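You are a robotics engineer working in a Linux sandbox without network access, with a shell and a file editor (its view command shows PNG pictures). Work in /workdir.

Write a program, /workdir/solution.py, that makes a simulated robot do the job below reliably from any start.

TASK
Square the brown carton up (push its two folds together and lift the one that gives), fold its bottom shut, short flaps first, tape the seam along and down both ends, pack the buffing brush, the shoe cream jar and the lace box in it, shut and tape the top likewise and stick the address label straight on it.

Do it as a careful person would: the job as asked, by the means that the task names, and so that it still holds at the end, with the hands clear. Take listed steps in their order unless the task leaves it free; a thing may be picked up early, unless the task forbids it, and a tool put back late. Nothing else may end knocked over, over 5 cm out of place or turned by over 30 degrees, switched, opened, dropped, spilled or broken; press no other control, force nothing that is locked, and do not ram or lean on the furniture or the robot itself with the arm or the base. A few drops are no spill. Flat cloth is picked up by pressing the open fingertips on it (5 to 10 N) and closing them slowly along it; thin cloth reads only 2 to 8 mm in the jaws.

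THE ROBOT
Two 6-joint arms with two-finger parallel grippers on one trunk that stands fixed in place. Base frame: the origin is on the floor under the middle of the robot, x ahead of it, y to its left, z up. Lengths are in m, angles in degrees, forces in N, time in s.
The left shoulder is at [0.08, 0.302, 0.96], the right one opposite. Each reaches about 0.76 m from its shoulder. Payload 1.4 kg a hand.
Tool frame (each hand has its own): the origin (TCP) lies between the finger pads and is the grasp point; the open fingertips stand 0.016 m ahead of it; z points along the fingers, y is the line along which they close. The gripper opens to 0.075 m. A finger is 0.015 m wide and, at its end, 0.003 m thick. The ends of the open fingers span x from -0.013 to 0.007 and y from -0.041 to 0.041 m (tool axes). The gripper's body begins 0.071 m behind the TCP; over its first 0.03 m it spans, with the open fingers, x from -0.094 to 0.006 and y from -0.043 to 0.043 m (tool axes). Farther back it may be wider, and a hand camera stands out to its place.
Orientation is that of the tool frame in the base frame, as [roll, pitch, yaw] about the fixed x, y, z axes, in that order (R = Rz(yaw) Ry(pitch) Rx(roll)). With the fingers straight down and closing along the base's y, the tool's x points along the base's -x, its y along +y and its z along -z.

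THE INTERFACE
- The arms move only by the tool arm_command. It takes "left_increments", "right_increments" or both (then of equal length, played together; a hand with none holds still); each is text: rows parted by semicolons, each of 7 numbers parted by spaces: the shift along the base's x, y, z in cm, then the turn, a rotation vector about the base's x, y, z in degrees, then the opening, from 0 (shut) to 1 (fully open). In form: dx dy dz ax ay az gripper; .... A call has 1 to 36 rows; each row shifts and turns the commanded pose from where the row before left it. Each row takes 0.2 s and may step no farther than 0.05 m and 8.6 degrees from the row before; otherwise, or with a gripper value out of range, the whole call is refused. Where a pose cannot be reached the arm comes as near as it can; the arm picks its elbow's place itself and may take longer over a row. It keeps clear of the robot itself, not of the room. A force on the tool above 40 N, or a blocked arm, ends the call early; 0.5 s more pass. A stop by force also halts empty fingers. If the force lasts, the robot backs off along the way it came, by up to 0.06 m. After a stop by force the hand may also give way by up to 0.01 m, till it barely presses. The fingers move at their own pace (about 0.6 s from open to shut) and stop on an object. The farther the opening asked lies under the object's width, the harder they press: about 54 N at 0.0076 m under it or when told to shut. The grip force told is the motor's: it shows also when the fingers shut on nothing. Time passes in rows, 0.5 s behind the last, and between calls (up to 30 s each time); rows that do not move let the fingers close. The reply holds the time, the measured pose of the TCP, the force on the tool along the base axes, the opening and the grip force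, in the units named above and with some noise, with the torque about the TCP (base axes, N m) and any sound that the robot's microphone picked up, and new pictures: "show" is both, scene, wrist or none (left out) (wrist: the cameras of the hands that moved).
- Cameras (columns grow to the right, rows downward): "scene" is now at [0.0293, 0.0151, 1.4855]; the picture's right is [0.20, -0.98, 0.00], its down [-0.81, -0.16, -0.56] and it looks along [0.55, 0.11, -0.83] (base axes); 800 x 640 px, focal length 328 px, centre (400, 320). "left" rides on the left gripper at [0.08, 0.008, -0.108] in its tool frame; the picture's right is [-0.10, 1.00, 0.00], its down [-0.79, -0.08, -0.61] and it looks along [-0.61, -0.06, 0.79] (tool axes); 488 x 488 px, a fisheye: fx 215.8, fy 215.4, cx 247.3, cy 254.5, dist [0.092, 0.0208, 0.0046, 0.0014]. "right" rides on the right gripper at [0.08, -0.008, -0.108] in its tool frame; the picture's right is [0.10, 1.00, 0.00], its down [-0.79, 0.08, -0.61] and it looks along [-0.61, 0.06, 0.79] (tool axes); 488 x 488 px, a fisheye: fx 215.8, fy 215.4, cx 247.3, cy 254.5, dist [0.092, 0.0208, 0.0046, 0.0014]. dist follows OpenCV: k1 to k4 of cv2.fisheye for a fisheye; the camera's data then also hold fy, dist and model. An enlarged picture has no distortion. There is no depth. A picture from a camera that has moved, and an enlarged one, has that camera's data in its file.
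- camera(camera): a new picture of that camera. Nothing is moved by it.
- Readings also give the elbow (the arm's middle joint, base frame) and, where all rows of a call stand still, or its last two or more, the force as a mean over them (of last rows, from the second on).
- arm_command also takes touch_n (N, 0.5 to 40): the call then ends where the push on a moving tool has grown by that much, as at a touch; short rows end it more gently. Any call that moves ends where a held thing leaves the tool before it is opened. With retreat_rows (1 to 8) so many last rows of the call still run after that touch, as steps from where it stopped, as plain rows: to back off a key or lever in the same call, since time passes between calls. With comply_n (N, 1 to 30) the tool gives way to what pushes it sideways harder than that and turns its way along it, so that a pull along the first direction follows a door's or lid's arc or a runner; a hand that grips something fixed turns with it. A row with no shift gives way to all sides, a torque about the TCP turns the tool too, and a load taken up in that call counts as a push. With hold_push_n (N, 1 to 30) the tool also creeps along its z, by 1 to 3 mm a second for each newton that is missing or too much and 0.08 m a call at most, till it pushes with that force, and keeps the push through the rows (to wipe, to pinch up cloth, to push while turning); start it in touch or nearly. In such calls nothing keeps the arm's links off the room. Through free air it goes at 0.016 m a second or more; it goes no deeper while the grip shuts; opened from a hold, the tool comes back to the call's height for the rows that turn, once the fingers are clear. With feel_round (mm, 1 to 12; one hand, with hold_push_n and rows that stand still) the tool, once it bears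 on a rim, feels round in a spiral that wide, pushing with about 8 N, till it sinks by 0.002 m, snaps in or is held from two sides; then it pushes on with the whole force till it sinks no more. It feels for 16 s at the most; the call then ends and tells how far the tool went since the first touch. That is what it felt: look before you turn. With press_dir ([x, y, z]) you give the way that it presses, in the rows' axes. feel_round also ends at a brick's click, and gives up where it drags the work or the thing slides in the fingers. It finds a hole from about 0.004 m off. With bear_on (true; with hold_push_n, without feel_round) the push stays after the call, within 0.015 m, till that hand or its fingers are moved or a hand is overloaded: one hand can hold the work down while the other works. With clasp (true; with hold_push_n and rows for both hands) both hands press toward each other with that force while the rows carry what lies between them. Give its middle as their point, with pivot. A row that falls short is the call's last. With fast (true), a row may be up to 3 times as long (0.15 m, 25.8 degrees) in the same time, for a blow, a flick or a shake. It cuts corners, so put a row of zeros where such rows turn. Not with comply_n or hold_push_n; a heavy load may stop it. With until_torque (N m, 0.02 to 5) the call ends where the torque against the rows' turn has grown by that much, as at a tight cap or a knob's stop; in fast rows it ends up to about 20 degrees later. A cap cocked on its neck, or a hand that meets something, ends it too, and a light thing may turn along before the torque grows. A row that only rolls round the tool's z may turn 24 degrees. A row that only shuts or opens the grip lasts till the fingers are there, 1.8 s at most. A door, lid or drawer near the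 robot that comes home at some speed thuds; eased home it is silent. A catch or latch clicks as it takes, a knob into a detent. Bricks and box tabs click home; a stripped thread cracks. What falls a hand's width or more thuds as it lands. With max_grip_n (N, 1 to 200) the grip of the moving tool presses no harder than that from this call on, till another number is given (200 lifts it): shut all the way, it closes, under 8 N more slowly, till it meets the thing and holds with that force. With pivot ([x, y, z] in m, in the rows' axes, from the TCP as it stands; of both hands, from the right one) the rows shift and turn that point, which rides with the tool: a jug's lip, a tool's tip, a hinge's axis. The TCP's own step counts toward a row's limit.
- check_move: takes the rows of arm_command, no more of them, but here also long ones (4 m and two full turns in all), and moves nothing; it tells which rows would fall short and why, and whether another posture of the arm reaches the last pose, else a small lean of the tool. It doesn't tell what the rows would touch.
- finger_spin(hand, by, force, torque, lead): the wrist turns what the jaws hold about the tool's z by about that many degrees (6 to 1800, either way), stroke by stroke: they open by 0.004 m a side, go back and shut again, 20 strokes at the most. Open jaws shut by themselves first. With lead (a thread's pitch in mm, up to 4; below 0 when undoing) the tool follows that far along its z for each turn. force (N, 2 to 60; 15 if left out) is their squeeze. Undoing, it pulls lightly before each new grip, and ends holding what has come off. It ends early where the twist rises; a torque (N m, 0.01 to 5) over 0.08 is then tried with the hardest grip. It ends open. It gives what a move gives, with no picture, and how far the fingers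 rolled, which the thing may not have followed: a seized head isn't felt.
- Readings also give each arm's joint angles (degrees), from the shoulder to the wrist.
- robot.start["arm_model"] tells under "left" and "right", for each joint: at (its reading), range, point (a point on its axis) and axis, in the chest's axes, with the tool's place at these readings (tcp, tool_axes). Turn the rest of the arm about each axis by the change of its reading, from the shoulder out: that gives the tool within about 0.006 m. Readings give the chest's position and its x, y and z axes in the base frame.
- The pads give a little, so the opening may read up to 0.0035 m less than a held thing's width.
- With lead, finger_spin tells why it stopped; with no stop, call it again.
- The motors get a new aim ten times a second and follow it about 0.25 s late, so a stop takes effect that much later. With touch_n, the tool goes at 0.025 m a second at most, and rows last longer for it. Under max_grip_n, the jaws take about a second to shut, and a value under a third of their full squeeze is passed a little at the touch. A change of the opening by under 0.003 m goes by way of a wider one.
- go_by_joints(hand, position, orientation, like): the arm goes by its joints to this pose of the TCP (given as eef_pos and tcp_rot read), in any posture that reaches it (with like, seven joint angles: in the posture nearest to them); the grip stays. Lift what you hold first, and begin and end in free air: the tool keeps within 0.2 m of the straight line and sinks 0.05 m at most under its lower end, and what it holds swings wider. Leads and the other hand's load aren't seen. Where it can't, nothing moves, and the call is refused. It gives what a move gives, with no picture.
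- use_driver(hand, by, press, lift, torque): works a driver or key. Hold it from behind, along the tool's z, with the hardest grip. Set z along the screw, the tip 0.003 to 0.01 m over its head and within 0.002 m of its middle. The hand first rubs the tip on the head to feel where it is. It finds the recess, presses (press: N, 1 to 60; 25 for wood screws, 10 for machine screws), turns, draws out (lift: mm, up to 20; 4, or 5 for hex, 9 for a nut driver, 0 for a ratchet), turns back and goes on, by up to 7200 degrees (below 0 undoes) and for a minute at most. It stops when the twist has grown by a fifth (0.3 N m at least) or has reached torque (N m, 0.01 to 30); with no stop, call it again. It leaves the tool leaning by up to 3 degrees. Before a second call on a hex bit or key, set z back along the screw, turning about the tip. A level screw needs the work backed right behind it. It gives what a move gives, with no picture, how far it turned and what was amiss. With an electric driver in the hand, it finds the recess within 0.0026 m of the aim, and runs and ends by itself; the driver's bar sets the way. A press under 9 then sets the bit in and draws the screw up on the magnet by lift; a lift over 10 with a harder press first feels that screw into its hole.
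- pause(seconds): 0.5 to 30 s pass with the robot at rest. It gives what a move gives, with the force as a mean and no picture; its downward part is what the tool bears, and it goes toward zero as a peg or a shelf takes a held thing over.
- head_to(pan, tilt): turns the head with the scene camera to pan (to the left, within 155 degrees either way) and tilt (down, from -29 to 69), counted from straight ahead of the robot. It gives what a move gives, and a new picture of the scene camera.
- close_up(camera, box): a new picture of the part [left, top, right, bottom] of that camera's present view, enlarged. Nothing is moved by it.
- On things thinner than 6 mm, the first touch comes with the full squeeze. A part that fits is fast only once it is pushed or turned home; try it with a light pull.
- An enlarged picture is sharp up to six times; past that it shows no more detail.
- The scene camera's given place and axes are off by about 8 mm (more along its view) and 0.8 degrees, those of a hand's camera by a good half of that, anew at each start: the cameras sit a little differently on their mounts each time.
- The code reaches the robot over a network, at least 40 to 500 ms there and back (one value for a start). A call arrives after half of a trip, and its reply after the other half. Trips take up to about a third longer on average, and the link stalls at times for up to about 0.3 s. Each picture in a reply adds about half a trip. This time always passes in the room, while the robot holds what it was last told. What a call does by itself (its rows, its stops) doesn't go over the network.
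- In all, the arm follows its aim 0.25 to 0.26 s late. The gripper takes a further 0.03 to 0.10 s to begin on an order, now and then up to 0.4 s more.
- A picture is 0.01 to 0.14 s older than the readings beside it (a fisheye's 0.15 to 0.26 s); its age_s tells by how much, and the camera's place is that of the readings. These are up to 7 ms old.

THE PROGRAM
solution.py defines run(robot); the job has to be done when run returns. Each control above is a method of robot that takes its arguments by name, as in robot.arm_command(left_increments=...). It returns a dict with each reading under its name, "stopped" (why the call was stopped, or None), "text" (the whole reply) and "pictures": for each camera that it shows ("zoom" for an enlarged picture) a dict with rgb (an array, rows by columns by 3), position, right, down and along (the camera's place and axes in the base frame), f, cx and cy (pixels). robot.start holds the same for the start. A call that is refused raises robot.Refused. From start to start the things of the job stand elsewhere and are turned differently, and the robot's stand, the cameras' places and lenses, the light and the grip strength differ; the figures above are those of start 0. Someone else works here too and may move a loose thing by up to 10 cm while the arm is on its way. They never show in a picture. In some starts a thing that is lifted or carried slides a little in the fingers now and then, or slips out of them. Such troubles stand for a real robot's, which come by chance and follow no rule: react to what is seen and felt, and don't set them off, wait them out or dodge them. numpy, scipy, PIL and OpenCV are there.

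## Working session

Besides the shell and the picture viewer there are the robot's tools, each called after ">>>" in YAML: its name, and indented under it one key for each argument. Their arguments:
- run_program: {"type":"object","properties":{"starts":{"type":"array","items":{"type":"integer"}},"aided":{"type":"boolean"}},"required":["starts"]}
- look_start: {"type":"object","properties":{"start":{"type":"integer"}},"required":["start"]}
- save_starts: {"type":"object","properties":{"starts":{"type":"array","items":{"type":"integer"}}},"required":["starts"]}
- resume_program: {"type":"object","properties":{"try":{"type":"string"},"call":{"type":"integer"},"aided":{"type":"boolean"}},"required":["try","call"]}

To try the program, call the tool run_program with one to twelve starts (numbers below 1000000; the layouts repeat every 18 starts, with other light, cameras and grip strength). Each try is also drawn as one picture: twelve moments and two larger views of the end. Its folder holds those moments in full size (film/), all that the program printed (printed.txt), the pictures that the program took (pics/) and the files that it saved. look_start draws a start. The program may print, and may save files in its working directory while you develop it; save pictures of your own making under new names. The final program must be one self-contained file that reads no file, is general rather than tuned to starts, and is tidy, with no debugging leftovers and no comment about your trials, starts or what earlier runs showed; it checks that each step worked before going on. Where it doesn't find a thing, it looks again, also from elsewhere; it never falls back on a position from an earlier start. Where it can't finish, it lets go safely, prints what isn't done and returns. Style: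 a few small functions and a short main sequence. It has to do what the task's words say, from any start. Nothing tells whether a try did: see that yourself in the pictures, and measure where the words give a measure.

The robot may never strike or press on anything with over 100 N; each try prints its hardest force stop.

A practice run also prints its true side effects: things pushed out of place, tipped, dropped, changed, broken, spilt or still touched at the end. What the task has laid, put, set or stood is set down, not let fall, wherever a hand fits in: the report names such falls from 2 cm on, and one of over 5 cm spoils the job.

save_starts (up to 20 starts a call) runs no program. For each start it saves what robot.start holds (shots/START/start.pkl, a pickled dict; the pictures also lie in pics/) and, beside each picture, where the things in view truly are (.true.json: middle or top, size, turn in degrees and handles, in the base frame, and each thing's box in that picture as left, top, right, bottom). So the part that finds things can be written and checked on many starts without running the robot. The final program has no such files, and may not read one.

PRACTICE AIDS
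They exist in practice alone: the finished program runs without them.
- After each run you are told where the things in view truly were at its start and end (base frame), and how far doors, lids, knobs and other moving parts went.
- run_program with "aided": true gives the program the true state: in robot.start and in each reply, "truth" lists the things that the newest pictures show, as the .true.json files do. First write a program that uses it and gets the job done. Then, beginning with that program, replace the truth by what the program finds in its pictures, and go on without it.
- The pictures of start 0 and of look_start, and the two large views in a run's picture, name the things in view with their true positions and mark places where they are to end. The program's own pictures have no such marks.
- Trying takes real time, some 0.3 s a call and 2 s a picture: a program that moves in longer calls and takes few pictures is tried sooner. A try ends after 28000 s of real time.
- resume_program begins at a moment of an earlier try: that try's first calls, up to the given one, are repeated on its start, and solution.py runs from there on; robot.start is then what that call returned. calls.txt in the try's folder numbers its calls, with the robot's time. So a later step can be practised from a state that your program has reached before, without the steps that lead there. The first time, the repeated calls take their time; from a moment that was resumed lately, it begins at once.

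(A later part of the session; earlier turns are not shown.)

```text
truly, parts that move: brown carton back bottom flap turns from 90 (shut) to 0 (open) degrees: 0 at the start, -1.1 to 90.4 on the way, 90 at the end; brown carton left bottom flap turns from 90 (shut) to 0 (open) degrees: 0 at the start, 0 to 142.6 on the way, 89.7 at the end; brown carton left wall turns from 90 (shut) to 0 (open) degrees: 2 at the start, 2 to 135 on the way, 88.5 at the end; brown carton back wall turns from 90 (shut) to 0 (open) degrees: 178 at the start, 45 to 178 on the way, 91.5 at the end; brown carton front bottom flap turns from 90 (shut) to 0 (open) degrees: 0 at the start, -0.3 to 90.5 on the way, 90 at the end; brown carton left top flap turns from 90 (shut) to 0 (open) degrees: 0 at the start, -0.3 to 152 on the way, 92.3 at the end; brown carton front top flap turns from 90 (shut) to 0 (open) degrees: 0 at the start, -0.1 to 90.5 on the way, 90.4 at the end; brown carton back top flap turns from 90 (shut) to 0 (open) degrees: 0 at the start, -6.1 to 90.7 on the way, 90.2 at the end
The carton is packed, taped and labelled.

start 120: the program ran to its end; ended at 1346 s after 670 calls; force stops 0; side effects: none; picture: runs/098_start120/film.png
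truly, at the start (base frame, m): brown carton middle [0.387, 0.06, 0.742], turned -90.0 degrees; buffing brush middle [0.393, 0.254, 0.757], turned 100.0 degrees; brown carton inside top [0.342, 0.06, 0.818], turned -90.0 degrees; shoe cream jar middle [0.425, -0.432, 0.76], turned 83.0 degrees; lace box middle [0.283, 0.348, 0.752], turned 100.0 degrees; address label middle [0.482, 0.285, 0.815], turned -90.0 degrees; label feeder middle [0.508, 0.285, 0.777], turned -90.0 degrees; brown carton back bottom flap middle [0.298, -0.09, 0.751], turned to 0.0 degrees (shut 90.0, open 0.0); brown carton back wall middle [0.387, -0.09, 0.751], turned to 178.0 degrees (shut 90.0, open 0.0); brown carton front bottom flap middle [0.298, 0.06, 0.742], turned to 0.0 degrees (shut 90.0, open 0.0); brown carton left bottom flap middle [0.302, 0.095, 0.748], turned to 0.0 degrees (shut 90.0, open 0.0); brown carton left wall middle [0.387, 0.095, 0.748], turned to 2.0 degrees (shut 90.0, open 0.0); brown carton back top flap middle [0.476, -0.09, 0.751], turned to 0.0 degrees (shut 90.0, open 0.0); brown carton left top flap middle [0.472, 0.095, 0.748], turned to 0.0 degrees (shut 90.0, open 0.0); brown carton front top flap middle [0.476, 0.06, 0.742], turned to 0.0 degrees (shut 90.0, open 0.0); red tape gun middle [0.411, -0.301, 0.769], turned 10.0 degrees
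truly, at the end (base frame, m): brown carton middle [0.447, -0.051, 0.792], turned -93.0 degrees; lace box middle [0.355, -0.108, 0.759], turned 88.0 degrees; address label middle [0.332, -0.041, 0.845], turned 177.0 degrees; red tape gun middle [0.413, -0.304, 0.769], turned 9.0 degrees; brown carton right top flap middle [0.366, -0.123, 0.839], turned to 90.2 degrees (shut 90.0, open 0.0); brown carton right wall middle [0.365, -0.161, 0.792], turned to 88.5 degrees (shut 90.0, open 0.0); label feeder middle [0.508, 0.285, 0.777], turned -90.0 degrees; brown carton back top flap middle [0.332, -0.05, 0.843], turned to 90.1 degrees (shut 90.0, open 0.0); brown carton front top flap middle [0.409, -0.05, 0.843], turned to 90.3 degrees (shut 90.0, open 0.0); brown carton left wall middle [0.376, 0.062, 0.792], turned to 88.5 degrees (shut 90.0, open 0.0); brown carton back wall middle [0.294, -0.048, 0.792], turned to 91.5 degrees (shut 90.0, open 0.0); brown carton left top flap middle [0.375, 0.024, 0.838], turned to 91.7 degrees (shut 90.0, open 0.0)
truly, parts that move: brown carton back bottom flap turns from 90 (shut) to 0 (open) degrees: 0 at the start, -1.5 to 90.4 on the way, 90 at the end; brown carton back wall turns from 90 (shut) to 0 (open) degrees: 178 at the start, 45 to 178 on the way, 91.5 at the end; brown carton front bottom flap turns from 90 (shut) to 0 (open) degrees: 0 at the start, -1.5 to 90.4 on the way, 90 at the end; brown carton left bottom flap turns from 90 (shut) to 0 (open) degrees: 0 at the start, 0 to 142.7 on the way, 89.7 at the end; brown carton left wall turns from 90 (shut) to 0 (open) degrees: 2 at the start, 2 to 135 on the way, 88.5 at the end; brown carton back top flap turns from 90 (shut) to 0 (open) degrees: 0 at the start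, -1.1 to 90.6 on the way, 90.1 at the end; brown carton left top flap turns from 90 (shut) to 0 (open) degrees: 0 at the start, -1.5 to 151.2 on the way, 91.7 at the end; brown carton front top flap turns from 90 (shut) to 0 (open) degrees: 0 at the start, -0.3 to 90.4 on the way, 90.3 at the end
The carton is packed, taped and labelled.

start 121: the program ran to its end; ended at 1202 s after 678 calls; force stops 0; side effects: none; picture: runs/098_start121/film.png
truly, at the start (base frame, m): buffing brush middle [0.346, 0.162, 0.757], turned 52.0 degrees; brown carton inside top [0.35, -0.024, 0.818], turned -93.0 degrees; shoe cream jar middle [0.3, -0.527, 0.76], turned -60.0 degrees; lace box middle [0.329, 0.315, 0.752], turned 134.0 degrees; address label middle [0.496, 0.193, 0.815], turned -94.0 degrees; brown carton back bottom flap middle [0.298, -0.172, 0.751], turned to 0.0 degrees (shut 90.0, open 0.0); brown carton back wall middle [0.387, -0.176, 0.751], turned to 178.0 degrees (shut 90.0, open 0.0); brown carton front bottom flap middle [0.306, -0.022, 0.742], turned to 0.0 degrees (shut 90.0, open 0.0); brown carton left bottom flap middle [0.311, 0.013, 0.748], turned to 0.0 degrees (shut 90.0, open 0.0); brown carton left wall middle [0.396, 0.009, 0.748], turned to 2.0 degrees (shut 90.0, open 0.0); brown carton back top flap middle [0.475, -0.181, 0.751], turned to 0.0 degrees (shut 90.0, open 0.0); brown carton front top flap middle [0.483, -0.031, 0.742], turned to 0.0 degrees (shut 90.0, open 0.0); label feeder middle [0.522, 0.191, 0.777], turned -94.0 degrees; brown carton left top flap middle [0.481, 0.004, 0.748], turned to 0.0 degrees (shut 90.0, open 0.0); red tape gun middle [0.443, -0.365, 0.769], turned 15.0 degrees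; leaflet middle [0.729, -0.075, 0.873], turned -91.0 degrees
truly, at the end (base frame, m): brown carton middle [0.447, -0.052, 0.792], turned -94.0 degrees; lace box middle [0.358, -0.107, 0.759], turned -95.0 degrees; address label middle [0.338, -0.044, 0.846], turned 176.0 degrees; red tape gun middle [0.445, -0.365, 0.769], turned 14.0 degrees; brown carton right wall middle [0.362, -0.158, 0.792], turned to 89.5 degrees (shut 90.0, open 0.0); brown carton right top flap middle [0.365, -0.12, 0.839], turned to 90.0 degrees (shut 90.0, open 0.0); brown carton back top flap middle [0.332, -0.044, 0.843], turned to 90.2 degrees (shut 90.0, open 0.0); brown carton front top flap middle [0.409, -0.049, 0.843], turned to 90.3 degrees (shut 90.0, open 0.0); label feeder middle [0.522, 0.191, 0.777], turned -94.0 degrees; brown carton left wall middle [0.379, 0.065, 0.792], turned to 89.5 degrees (shut 90.0, open 0.0); brown carton back wall middle [0.294, -0.041, 0.792], turned to 90.5 degrees (shut 90.0, open 0.0); brown carton left top flap middle [0.377, 0.027, 0.838], turned to 92.2 degrees (shut 90.0, open 0.0)
truly, parts that move: brown carton back bottom flap turns from 90 (shut) to 0 (open) degrees: 0 at the start, -1.5 to 90.3 on the way, 90 at the end; brown carton back wall turns from 90 (shut) to 0 (open) degrees: 178 at the start, 45 to 178 on the way, 90.5 at the end; brown carton front bottom flap turns from 90 (shut) to 0 (open) degrees: 0 at the start, -1 to 90.4 on the way, 90 at the end; brown carton left bottom flap turns from 90 (shut) to 0 (open) degrees: 0 at the start, 0 to 144.9 on the way, 89.7 at the end; brown carton left wall turns from 90 (shut) to 0 (open) degrees: 2 at the start, 2 to 135 on the way, 89.5 at the end; brown carton back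 top flap turns from 90 (shut) to 0 (open) degrees: 0 at the start, -5.2 to 90.5 on the way, 90.2 at the end; brown carton front top flap turns from 90 (shut) to 0 (open) degrees: 0 at the start, -0.3 to 90.5 on the way, 90.3 at the end; brown carton left top flap turns from 90 (shut) to 0 (open) degrees: 0 at the start, 0 to 152.1 on the way, 92.2 at the end
The carton is packed, taped and labelled.

start 122: the program ran to its end; ended at 1457 s after 727 calls; force stops 0; side effects: none; picture: runs/098_start122/film.png
truly, at the start (base frame, m): brown carton middle [0.416, -0.019, 0.742], turned -85.0 degrees; buffing brush middle [0.392, 0.167, 0.757], turned -3.0 degrees; brown carton inside top [0.372, -0.023, 0.818], turned -85.0 degrees; shoe cream jar middle [0.402, -0.534, 0.76], turned -166.0 degrees; lace box middle [0.396, 0.291, 0.752], turned 132.0 degrees; address label middle [0.518, 0.237, 0.815], turned -98.0 degrees; brown carton back bottom flap middle [0.341, -0.176, 0.751], turned to 0.0 degrees (shut 90.0, open 0.0); brown carton front bottom flap middle [0.328, -0.027, 0.742], turned to 0.0 degrees (shut 90.0, open 0.0); brown carton left bottom flap middle [0.329, 0.009, 0.748], turned to 0.0 degrees (shut 90.0, open 0.0); brown carton back wall middle [0.429, -0.168, 0.751], turned to 178.0 degrees (shut 90.0, open 0.0); brown carton left wall middle [0.413, 0.016, 0.748], turned to 2.0 degrees (shut 90.0, open 0.0); brown carton back top flap middle [0.518, -0.161, 0.751], turned to 0.0 degrees (shut 90.0, open 0.0); brown carton front top flap middle [0.505, -0.011, 0.742], turned to 0.0 degrees (shut 90.0, open 0.0); brown carton left top flap middle [0.498, 0.023, 0.748], turned to 0.0 degrees (shut 90.0, open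 0.0); red tape gun middle [0.556, -0.381, 0.769], turned 8.0 degrees; label feeder middle [0.543, 0.233, 0.777], turned -98.0 degrees
truly, at the end (base frame, m): brown carton middle [0.473, -0.06, 0.792], turned -93.0 degrees; lace box middle [0.377, -0.116, 0.759], turned 89.0 degrees; address label middle [0.359, -0.048, 0.845], turned 177.0 degrees; brown carton right wall middle [0.39, -0.168, 0.792], turned to 89.6 degrees (shut 90.0, open 0.0); brown carton right top flap middle [0.392, -0.13, 0.839], turned to 90.0 degrees (shut 90.0, open 0.0); brown carton back top flap middle [0.358, -0.055, 0.843], turned to 90.2 degrees (shut 90.0, open 0.0); label feeder middle [0.543, 0.233, 0.777], turned -98.0 degrees; brown carton left wall middle [0.403, 0.055, 0.792], turned to 89.6 degrees (shut 90.0, open 0.0); brown carton back wall middle [0.32, -0.052, 0.792], turned to 90.4 degrees (shut 90.0, open 0.0); brown carton front top flap middle [0.435, -0.058, 0.843], turned to 90.3 degrees (shut 90.0, open 0.0); brown carton left top flap middle [0.401, 0.017, 0.839], turned to 90.0 degrees (shut 90.0, open 0.0); red tape gun middle [0.559, -0.382, 0.769], turned 8.0 degrees
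truly, parts that move: brown carton back bottom flap turns from 90 (shut) to 0 (open) degrees: 0 at the start, -1.5 to 90.4 on the way, 90 at the end; brown carton front bottom flap turns from 90 (shut) to 0 (open) degrees: 0 at the start, -0.9 to 90.4 on the way, 90 at the end; brown carton left bottom flap turns from 90 (shut) to 0 (open) degrees: 0 at the start, 0 to 143.2 on the way, 89.7 at the end; brown carton back wall turns from 90 (shut) to 0 (open) degrees: 178 at the start, 45 to 178 on the way, 90.4 at the end; brown carton left wall turns from 90 (shut) to 0 (open) degrees: 2 at the start, 2 to 135 on the way, 89.6 at the end; brown carton back top flap turns from 90 (shut) to 0 (open) degrees: 0 at the start, -0.9 to 90.6 on the way, 90.2 at the end; brown carton front top flap turns from 90 (shut) to 0 (open) degrees: 0 at the start, -0.2 to 90.5 on the way, 90.3 at the end; brown carton left top flap turns from 90 (shut) to 0 (open) degrees: 0 at the start, -1.5 to 148.3 on the way, 90 at the end
Trouble: the tape gun does not lie right in the fingers.
The carton is packed, taped and labelled.
```

```bash
cd /workdir; ls; ls runs 2>/dev/null | tail -20; ls -d */ | head -50; wc -l src/*
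```

```text
__pycache__
dev
pics
runs
shots
solution.py
src
src_074
src_075
src_076
src_080
src_093
src_094
src_098
start0
v
095_start106
095_start107
095_start108
095_start109
095_start110
095_start23
096_start100
097_start100
098_start111
098_start112
098_start113
098_start114
098_start115
098_start116
098_start117
098_start118
098_start119
098_start120
098_start121
098_start122
__pycache__/
dev/
pics/
runs/
shots/
src/
src_074/
src_075/
src_076/
src_080/
src_093/
src_094/
src_098/
start0/
v/
   95 src/00_geometry.py
  342 src/10_arms.py
  165 src/20_cameras.py
  225 src/30_find.py
  397 src/40_job.py
  382 src/50_carton.py
  286 src/60_tape.py
  103 src/70_main.py
 1995 total
```

```bash
cd /workdir; cat src/50_carton*
```

```text
# ---------------------------------------------------------------- squaring up and turning over

WALL_RISE = 0.15        # from the hinge of the flat carton's right wall to its fold
AIRBORNE = 0.03         # how high the carton is lifted while it is tipped
LEAVING = (1, 0.004, 0.013), (1, 0.04, 0.035)       # how far up and out the hands go after a tip


def see_flat(job):
    """The flat carton's place, with its printed panel on the right."""
    flat = job.find(FLAT, job.places[FLAT])
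    view = job.sight(flat.at(), 0.25).view
    band = np.array([*product(np.linspace(-0.012, 0.012, 7), np.linspace(0.06, 0.16, 40), [0.012])])

    def ink(side):
        pixels = view.project(flat.placed(band * (1, side, 1)))
        u, v = np.int32(np.clip(pixels, 0, vec(*view.size) - 1)).T
        return np.subtract(*np.percentile(view.rgb[v, u, 0], (60, 10)))

    return flat._replace(yaw=wrap(flat.yaw + 180 * (ink(1) > ink(-1))))


def drag_flat(job):
    """Brings the flat carton to its spot, in strokes of both hands."""
    bot, goal = job.bot, job.flat_spot
    for _ in range(12):
        flat = see_flat(job)
        if flat.near(goal, 0.012, 4):
            return flat
        turn, move = np.clip(goal.yaw - flat.yaw, -25, 25), goal.at() - flat.at()
        middle = Place(min(flat.x, 0.47), flat.y, -turn / 2, 0.012)

        def pose(hand, t, up, press=0, pull=0):
            lever = middle.at(y=0.1 * SIDE[hand]) - flat.at()
            path = [flat.at() + move * s + rot(Z, turn * s) @ lever for s in (0, t, 1)]
            return to(path[1] + Z * up, rot(Z, turn * (t - 0.5)) @ aim(-90 * SIDE[hand], 70), 1,
                      pull * unit(path[2] - path[0]) - Z * press, at=TIP)

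        bot.travel(*(pose(hand, 0, 0.07) for hand in SIDE))
        bot.together(pose, (0, 0.01))
        bot.settle()
        bot.together(pose, (0, 0), (0, 0, 4), (0.1, 0, 4, 1.5), (1, 0, 4, 1.5), (1, 0), speed=0.06,
                     spin=20)
        bot.together(pose, (1, 0.07))
        bot.travel(READY, READY)
    raise Failed('the flat carton cannot be brought to its spot')


def lifting(carton, p, push=None):
    """The right hand's outer fingertip at p."""
    return to(p, carton.axes @ rot(X, 20) @ DOWN, 1, push, at=TIP, finger=-1)


def take_folds(bot, carton, angle, height):
    """Sets a finger against each outer fold of the carton, whose right wall has risen so far.

    A flat carton gives easily only if the right fingertip is at the height of its upper layer.
    """
    left, right, along = bot.left, bot.right, carton.axes[:, 1]
    out = 0.122 + 0.075 * cos(angle) + 0.0036 * sin(angle)
    held = carton.at(-0.01, out)
    lifted = carton.at(-0.01, -out, max(WALL_RISE * sin(angle) - 0.008, 0))
    bot.travel(to(held + Z * 0.1, carton.axes @ HOLDING_FOLD, 0, at=TIP),
               lifting(carton, lifted + Z * 0.07))
    bot.go(to(held + Z * 0.025), to(lifted + Z * 0.02))
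    bot.settle()
    bot.go(to(held - Z * 0.005), to(lifted - Z * 0.012 * (angle == 0)), speed=0.04)
    require(left.now()[2] < TABLE + 0.012, 'the left hand does not get down beside the carton')
    lifted[2] = right.now()[2] + height * (angle == 0)
    bot.go(to(left.now(), push=-Z * 6), to(lifted), speed=0.05)
    for _ in range(3):
        bot.settle('right', tries=3, within=0.0008)
        bot.go(right=to(lifted + along * 0.05), speed=0.03)
        if angle or norm(left.now() - right.now()) > 0.36:
            return
        lifted[2] -= 0.0015
        bot.go(right=[to(lifted + Z * 0.005), to(lifted - Z * 0.002), to(lifted)], speed=0.05)
    raise Failed('the fingers do not catch the folds')


def crack(bot, along):
    """Pushes the two folds together and lifts the right one. Tells whether it gives."""
    left, right, start, spans = bot.left, bot.right, bot.right.now(), []
    for force, rise in (14, 0), (14, 0.055), (24, 0), (24, 0.03):
        bot.go(to(left.now(), push=-Z * 6 - along * 0.75 * force),
               to(right.now() + (Z + 0.15 * along) * rise, push=along * force), speed=0.03)
        spans.append(norm(left.now() - right.now()))
        if spans[-1] < spans[0] - 0.004:
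            return spans[-1] > 0.32         # any less, and the finger has slipped off
    bot.go(to(push=-Z * 6 - along * 6), to(start, push=along * 8), speed=0.05)
    return False


def swing(bot, carton):
    """Raises the lifted wall upright, and well beyond so that it stays."""
    left, right, along = bot.left, bot.right, carton.axes[:, 1]
    start = np.degrees(np.arcsin(min((right.now()[2] - TABLE - 0.0045) / WALL_RISE, 1)))

    def out(angle):
        return sin(angle) * Z - cos(angle) * along

    def arc(angle):
        inwards = np.interp(angle, (27, 40, 55, 70, 90), (14, 8, 6, 4, 2))
        return lifting(carton, hinge + WALL_RISE * out(angle),
                       3 * out(angle + 90) - inwards * out(angle))

    hinge = right.now() - WALL_RISE * out(start)
    bot.go(to(push=-Z * 6 - along * 8), arc(start), speed=0.05)
    bot.go(to(push=-Z * 6 - along * 4), [arc(angle) for angle in np.linspace(start, 90, 7)[1:]],
           speed=0.06)
    bot.go(right=to(right.p - Z * 0.024, push=along * 1.5 - Z * 4), speed=0.04)
    bot.go([to(left.now() + along * 0.02 + Z * 0.06, push=FREE),
            to(left.now() + along * 0.1 + Z * 0.19)], speed=0.1)
    way = (105, 0), (120, 0), (130, 0.025), (145, 0.06), (130, 0.06), (115, 0.06), (100, 0.06)
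    beyond = [to(right.now() + WALL_RISE * (out(angle) - Z) - along * back, push=-Z * 3)
              for angle, back in way]
    bot.go(right=beyond[:4], speed=0.06)
    bot.pause(6)
    bot.go(right=beyond[4:], speed=0.06)
    bot.go(right=to(right.p + Z * 0.05 - along * 0.03, push=FREE), speed=0.06)
    bot.go(right=to(right.p - along * 0.1))


def square_up(job):
    bot = job.bot
    bot.travel(READY, READY)
    angle = 90 + job.see_carton()[1][0] if job.carton else 0
    if angle < 10:
        angle, job.carton = 0, drag_flat(job)
    take_folds(bot, job.carton, angle, job.fold_height)
    if angle < 20 and not crack(bot, job.carton.axes[:, 1]):
        job.fold_height += 0.0015
        raise Failed('the carton does not open')
    swing(bot, job.carton)
    bot.travel(READY, READY)
    job.carton = Place(*job.carton.at(y=0.05 * cos(angle))[:2], job.carton.yaw)
    require(abs(job.see_carton()[1][0]) < 14, 'the carton does not stay square')
    del job.places[FLAT]


def tipping(job, goal):
    """The least room for the hands when they tip the carton to the goal, and their poses.

    The lower fingertips press harder, so that the carton's weight helps to turn it.
    """
    start, turns = job.carton._replace(z=0), job.turns

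    def pose(hand, t, up=0, out=0, clasp=0, down=0, style=None):
        s, place, angle = SIDE[hand], start.towards(goal, t), 90 * (turns + t)
        dip, inwards = style or best[hand][1]
        R, z = place.axes @ rot(Y, 90 * t), rot(Z, -s * inwards) @ X
        tool, lower = R @ rot(Y, dip) @ frame(z, np.cross(z, s * Z)), Y * s * 0.014
        height = abs(cos(angle)) * HALF_WIDTH + max(sin(angle) * OPEN_END, -sin(angle) * SHUT_END)
        p = place.at(z=height + up) + R @ vec(-0.01 * turns, s * (HALF_LENGTH + 0.003 + out), 0)
        return to(p + tool @ lower, tool, 0.9, -s * clasp * R[:, 1] - Z * down, at=TIP + lower)

    marks = (0, 0.04, 0.05), (0,), (0.4, AIRBORNE), (0.7, AIRBORNE), (1, AIRBORNE), *LEAVING
    best = {hand: max((job.ease(hand, [pose(hand, *mark, style=style) for mark in marks]), style)
                      for style in product(range(15, 55, 5), (35, 45, 55))) for hand in SIDE}
    return min(best.values())[0], pose, goal


def easiest_tipping(job, spot):
    goals = (spot._replace(y=spot.y + aside, yaw=spot.yaw + turn)
             for aside, turn in product((0, 0.015, -0.012), (0, -4)))
    return max((tipping(job, goal) for goal in goals), key=lambda t: min(t[0], 7))


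def see_tipped(job, goal):
    """Finds out if the carton has turned: only when it lies is its top all bare, lit card."""
    sight, top = job.sight(goal.at(z=0.09), 0.2), [goal.placed(block(0.18, 0.16, 0.17, 0.17))]
    lies = sight.share('lit', top) > 0.82 * sight.share('carton', top)
    if lies == job.turns % 2:
        job.turns, job.folds = job.turns + 1, [0, 0, 0, 0]
    job.carton = goal._replace(z=HINGES[job.turns])
    job.see_carton()


def tip_over(job, turns):
    """Clasps the carton by its ends and tips it away from the robot by a quarter turn."""
    bot, spot = job.bot, job.packing_spot if turns == 3 else job.turning_spot
    job.see_carton()
    if job.turns == turns:
        return
    ease, pose, goal = easiest_tipping(job, spot)
    if ease < 5 and not job.carton.near(job.turning_spot, 0.012, 3):
        slide(job, job.turning_spot)
        ease, pose, goal = easiest_tipping(job, spot)
    bot.travel(*(pose(hand, 0, 0.04, 0.05) for hand in SIDE))
    bot.together(pose, (0, 0, 0.025))
    bot.settle()
    bot.together(pose, (0,), (0, 0, 0, 10), speed=0.04)
    require(abs(norm(bot.left.now() - bot.right.now()) - 2 * HALF_LENGTH) < 0.028,
            'the hands do not have the carton between them')
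    with tolerance(job):
        bot.together(pose, *((t, AIRBORNE, 0, 10) for t in np.linspace(0, 1, 10)), speed=0.1,
                     spin=30)
        bot.together(pose, (1, -0.003, 0, 10), (1, -0.003, 0, 10, 2), speed=0.04)
        bot.together(pose, (1,), *LEAVING, speed=0.06)
        bot.travel(READY, READY)
    see_tipped(job, goal)
    require(job.turns == turns, 'the carton has not turned')


def slide(job, goal):
    """Clasps the lying or shut carton by its ends and slides it to the goal."""
    bot, stands = job.bot, job.turns % 2
    start, goal = job.carton, goal._replace(z=job.carton.z)
    x, z, dips = (-0.015, -0.05, (30, 45, 60)) if stands else (0, 0.07, (30, 42))
    usual = list(product([z], (60, 50, 70, 40, 30), dips))
    stretched = list(product((z, z - 0.03 * stands), (30, 20, 10, 0), dips))

    def pose(hand, t, out=0, clasp=0, back=0, style=None):
        s, place = SIDE[hand], start.towards(goal, t)
        height, inwards, dip = style or styles[hand]
        R = place.axes @ aim(-s * inwards, dip)
        return to(place.at(x, s * (HALF_LENGTH + out), height) - R[:, 2] * back, R, 0,
                  -s * clasp * place.axes[:, 1], at=TIP)

    marks = (0, 0.025, 0, 0.08), (0, 0.025), (0.5,), (1, 0.02), (1, 0.02, 0, 0.08)
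    styles = {hand: max(usual + stretched, key=lambda style: min(
        job.ease(hand, [pose(hand, *mark, style=style) for mark in marks]),
        15 if style in usual else 3)) for hand in SIDE}
    bot.together(pose, *marks[:2])
    bot.settle()
    bot.together(pose, (0,), (0, 0, 5), speed=0.04)
    bot.together(pose, *((t, 0, 5) for t in np.linspace(0, 1, 5)), speed=0.08, spin=20)
    job.carton = goal
    bot.together(pose, (1,), (1, 0.02), (1, 0.02, 0, 0.08), speed=0.1)
    bot.travel(READY, READY)
    job.see_carton()
    require(job.carton.near(goal, 0.03, 10), 'the carton has not come along')


# ---------------------------------------------------------------- folding the flaps

TAPING_SPOT = Place(0.45, -0.11, 42)
RIGHT_AWAY = vec(0.35, -0.33, 1)
NEAR, FAR = -1, 1


def on_short_flap(lid, hand, fold, press=0, down=0, off=0, radius=0.052):
    """The hand's shut fingertips on the short flap of its side, which is folded in so far."""
    s = SIDE[hand]
    up, out = vec(0, -s * sin(fold), cos(fold)), vec(0, s * cos(fold), sin(fold))
    dip = np.interp(fold, (0, 60, 120), (35, 55, 72))
    return to(lid.placed(vec(0, s * SHORT_HINGE, -0.004) + up * radius + out * (0.005 + off)),
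              lid.axes @ aim(-90 * s, dip), 0, -press * lid.axes @ out - Z * down, at=TIP)


def on_long_flap(lid, flap, fold, radius, along, off=0):
    on_face = vec(flap * (0.004 + off), along, radius)
    return lid.placed(X * flap * LONG_HINGE + rot(Y, -flap * fold) @ on_face)


def pinching(lid, hand, flap, fold=0, back=0, grip=None, push=FREE):
    """The hand's fingers either side of a long flap, near the end on that hand's side."""
    R = lid.axes @ rot(Y, -flap * fold) @ aim(-90 * SIDE[hand], 47)
    p = on_long_flap(lid, flap, fold, 0.058, 0.068 * SIDE[hand], -0.004)
    return to(p - R[:, 2] * back, R, grip, push, at=TCP)


def crease_short_flap(job, hand):
    """Folds a short flap in for the first time, while the other hand backs the carton."""
    job.see_carton()
    bot, lid, s = job.bot, job.carton, SIDE[hand]

    def pose(who, fold, press=0, down=0, off=0):
        if who == hand:
            return on_short_flap(lid, hand, fold, press, down, off)
        return to(lid.at(0, -s * (SHORT_HINGE + 0.004 + off), -0.03), lid.axes @ aim(90 * s, 48), 0,
                  s * press * max(cos(fold), 0) * lid.axes[:, 1], at=TIP)

    bot.together(pose, (0, 0, 0, 0.04), (0, 0, 0, 0.012), spin=70)
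    bot.settle()
    bot.together(pose, (0,), (5, 5.5, 2), (15, 5.5, 2), (30, 3, 2.5), (45, 2, 2), (60, 1, 2),
                 (75, 0, 2), (90, 0, 2), (100, 0, 2), speed=0.05)
    require(norm(bot.arms[hand].lag()) < 0.025, f'the {hand} short flap does not fold')
    bot.together(pose, (90,), (70,), (50,), (30, 0, 0, 0.04), speed=0.12)
    job.folds[2 + (s > 0)] = 60


def set_short_flap(job, hand):
    """Bends a short flap deep into the carton and holds it there, so that it then stays level."""
    job.see_carton()
    bot, lid, helper = job.bot, job.carton, OTHER[hand]
    outwards = SIDE[hand] * lid.axes[:, 1]

    def pose(who, fold, press=0, radius=0.052, off=0):
        if who == hand:
            return on_short_flap(lid, hand, fold, press, 0, off, radius)
        return pinching(lid, helper, NEAR, push=outwards * press * cos(fold) - Z * 2)

    bot.go(**{hand: [pose(hand, 30, off=0.06), pose(hand, 45, off=0.01)],
              helper: [pinching(lid, helper, NEAR, 0, 0.08, 0.45), pinching(lid, helper, NEAR)]},
           spin=70)
    bot.settle()
    bot.move(helper, to(grip=0))
    bot.together(pose, (60, 1), (75, 2), (90, 2), (105, 2), (120, 2), (132, 2, 0.055),
                 (141, 3, 0.057), speed=0.05)
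    require(norm(bot.arms[hand].lag()) < 0.025, f'the {hand} short flap does not bend in')
    bot.pause(25)
    bot.together(pose, (130,), (110,), (90,), (60,), (40, 0, 0.052, 0.04), speed=0.12)
    bot.move(helper, to(grip=0.45, push=FREE))
    bot.move(helper, pinching(lid, helper, NEAR, 0, 0.09))
    job.folds[2 + (hand == 'left')] = 85


def take_long_flap(job, flap):
    bot, lid, fold = job.bot, job.carton, job.folds[flap == FAR]
    bot.go([pinching(lid, 'left', flap, fold, 0.08, 0.45), pinching(lid, 'left', flap, fold)],
           spin=70)
    bot.settle('left')
    bot.go(to(grip=0))


def crease_long_flap(job, flap, down):
    """Bends the long flap that the left hand pinches inwards, and lets it go."""
    bot, lid = job.bot, job.carton
    bot.go([pinching(lid, 'left', flap, fold, push=-Z * down) for fold in (0, 15, 30, 42)], spin=20)
    bot.go(pinching(lid, 'left', flap, 21), spin=30)
    bot.go(to(grip=0.4))
    bot.go(pinching(lid, 'left', flap, 21, 0.08), speed=0.1)
    job.folds[flap == FAR] = 19
    job.see_carton()


def bring_to_taping(job):
    """Draws the carton by its near long flap to where it is taped, and creases that flap."""
    bot = job.bot
    job.see_carton()
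    start, goal = job.carton, TAPING_SPOT._replace(z=job.carton.z)
    bot.go(right=to(RIGHT_AWAY, aim(20, 60), 0, at=TIP), spin=70)
    take_long_flap(job, NEAR)
    bot.go([pinching(start.towards(goal, t), 'left', NEAR) for t in (0.33, 0.66, 1)], speed=0.08,
           spin=20)
    bot.settle('left')
    job.carton = goal
    crease_long_flap(job, NEAR, 7)
    require(job.carton.near(goal, 0.025, 10), 'the carton has not come along')


def shut_long_flaps(job):
    """Presses both long flaps down; the left hand then keeps them shut."""
    bot, folds, fresh = job.bot, (30, 45, 60, 75, 90), job.folds[1] == 0

    def need(fold):
        return np.interp(fold, (18, 45, 60, 90), (0, 5, 6.3, 8)) * (1 if fresh else fold / 90)

    def pressing(fold, press=0, off=0, back=0):
        lid = job.carton
        return to(on_long_flap(lid, NEAR, fold, 0.058, -0.08 - back, off), lid.axes @ aim(0, 55), 0,
                  lid.axes @ rot(Y, fold) @ X * press, at=TIP)

    def hooking(fold, press=0, off=0, along=0.045):
        lid = job.carton
        return to(on_long_flap(lid, FAR, fold, 0.06, along, off), lid.axes @ aim(-90, 52), 0.44,
                  -lid.axes @ rot(Y, -fold) @ X * press, at=TIP, finger=1)

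    job.see_carton()
    if fresh:
        take_long_flap(job, FAR)
    elif not job.carton.near(TAPING_SPOT, 0.03, 10):
        slide(job, TAPING_SPOT)
    bot.go(right=[to(RIGHT_AWAY, aim(20, 60), 0, at=TIP), pressing(15, 0, 0.04, 0.08),
                  pressing(15, 0, 0.012)], spin=70)
    bot.settle('right')
    backing = [to(push=-job.carton.axes[:, 0] * 0.7 * need(fold) * cos(fold)) for fold in folds]
    job.folds[0] = 90
    bot.go(backing if fresh else None,
           [*(pressing(fold, need(fold)) for fold in folds), pressing(90, 11)], speed=0.05)
    require(job.carton.own(bot.right.now())[2] < 0.02, 'the near long flap does not shut')
    if fresh:
        crease_long_flap(job, FAR, 4)
    bot.go([hooking(15, 0, 0.012, 0.15), hooking(15, 0, 0.012)], spin=70)
    bot.settle('left')
    job.folds = [90] * 4
    bot.go([hooking(fold, need(fold)) for fold in folds], speed=0.05)
    bot.go(to(at=TIP, push=-Z * 14))
    require(job.carton.own(bot.left.now())[2] < 0.02, 'the far long flap does not shut')
    bot.go(right=[pressing(90), pressing(90, 0, 0.08), to(RIGHT_AWAY, DOWN, 1, at=TCP)], spin=70)
```

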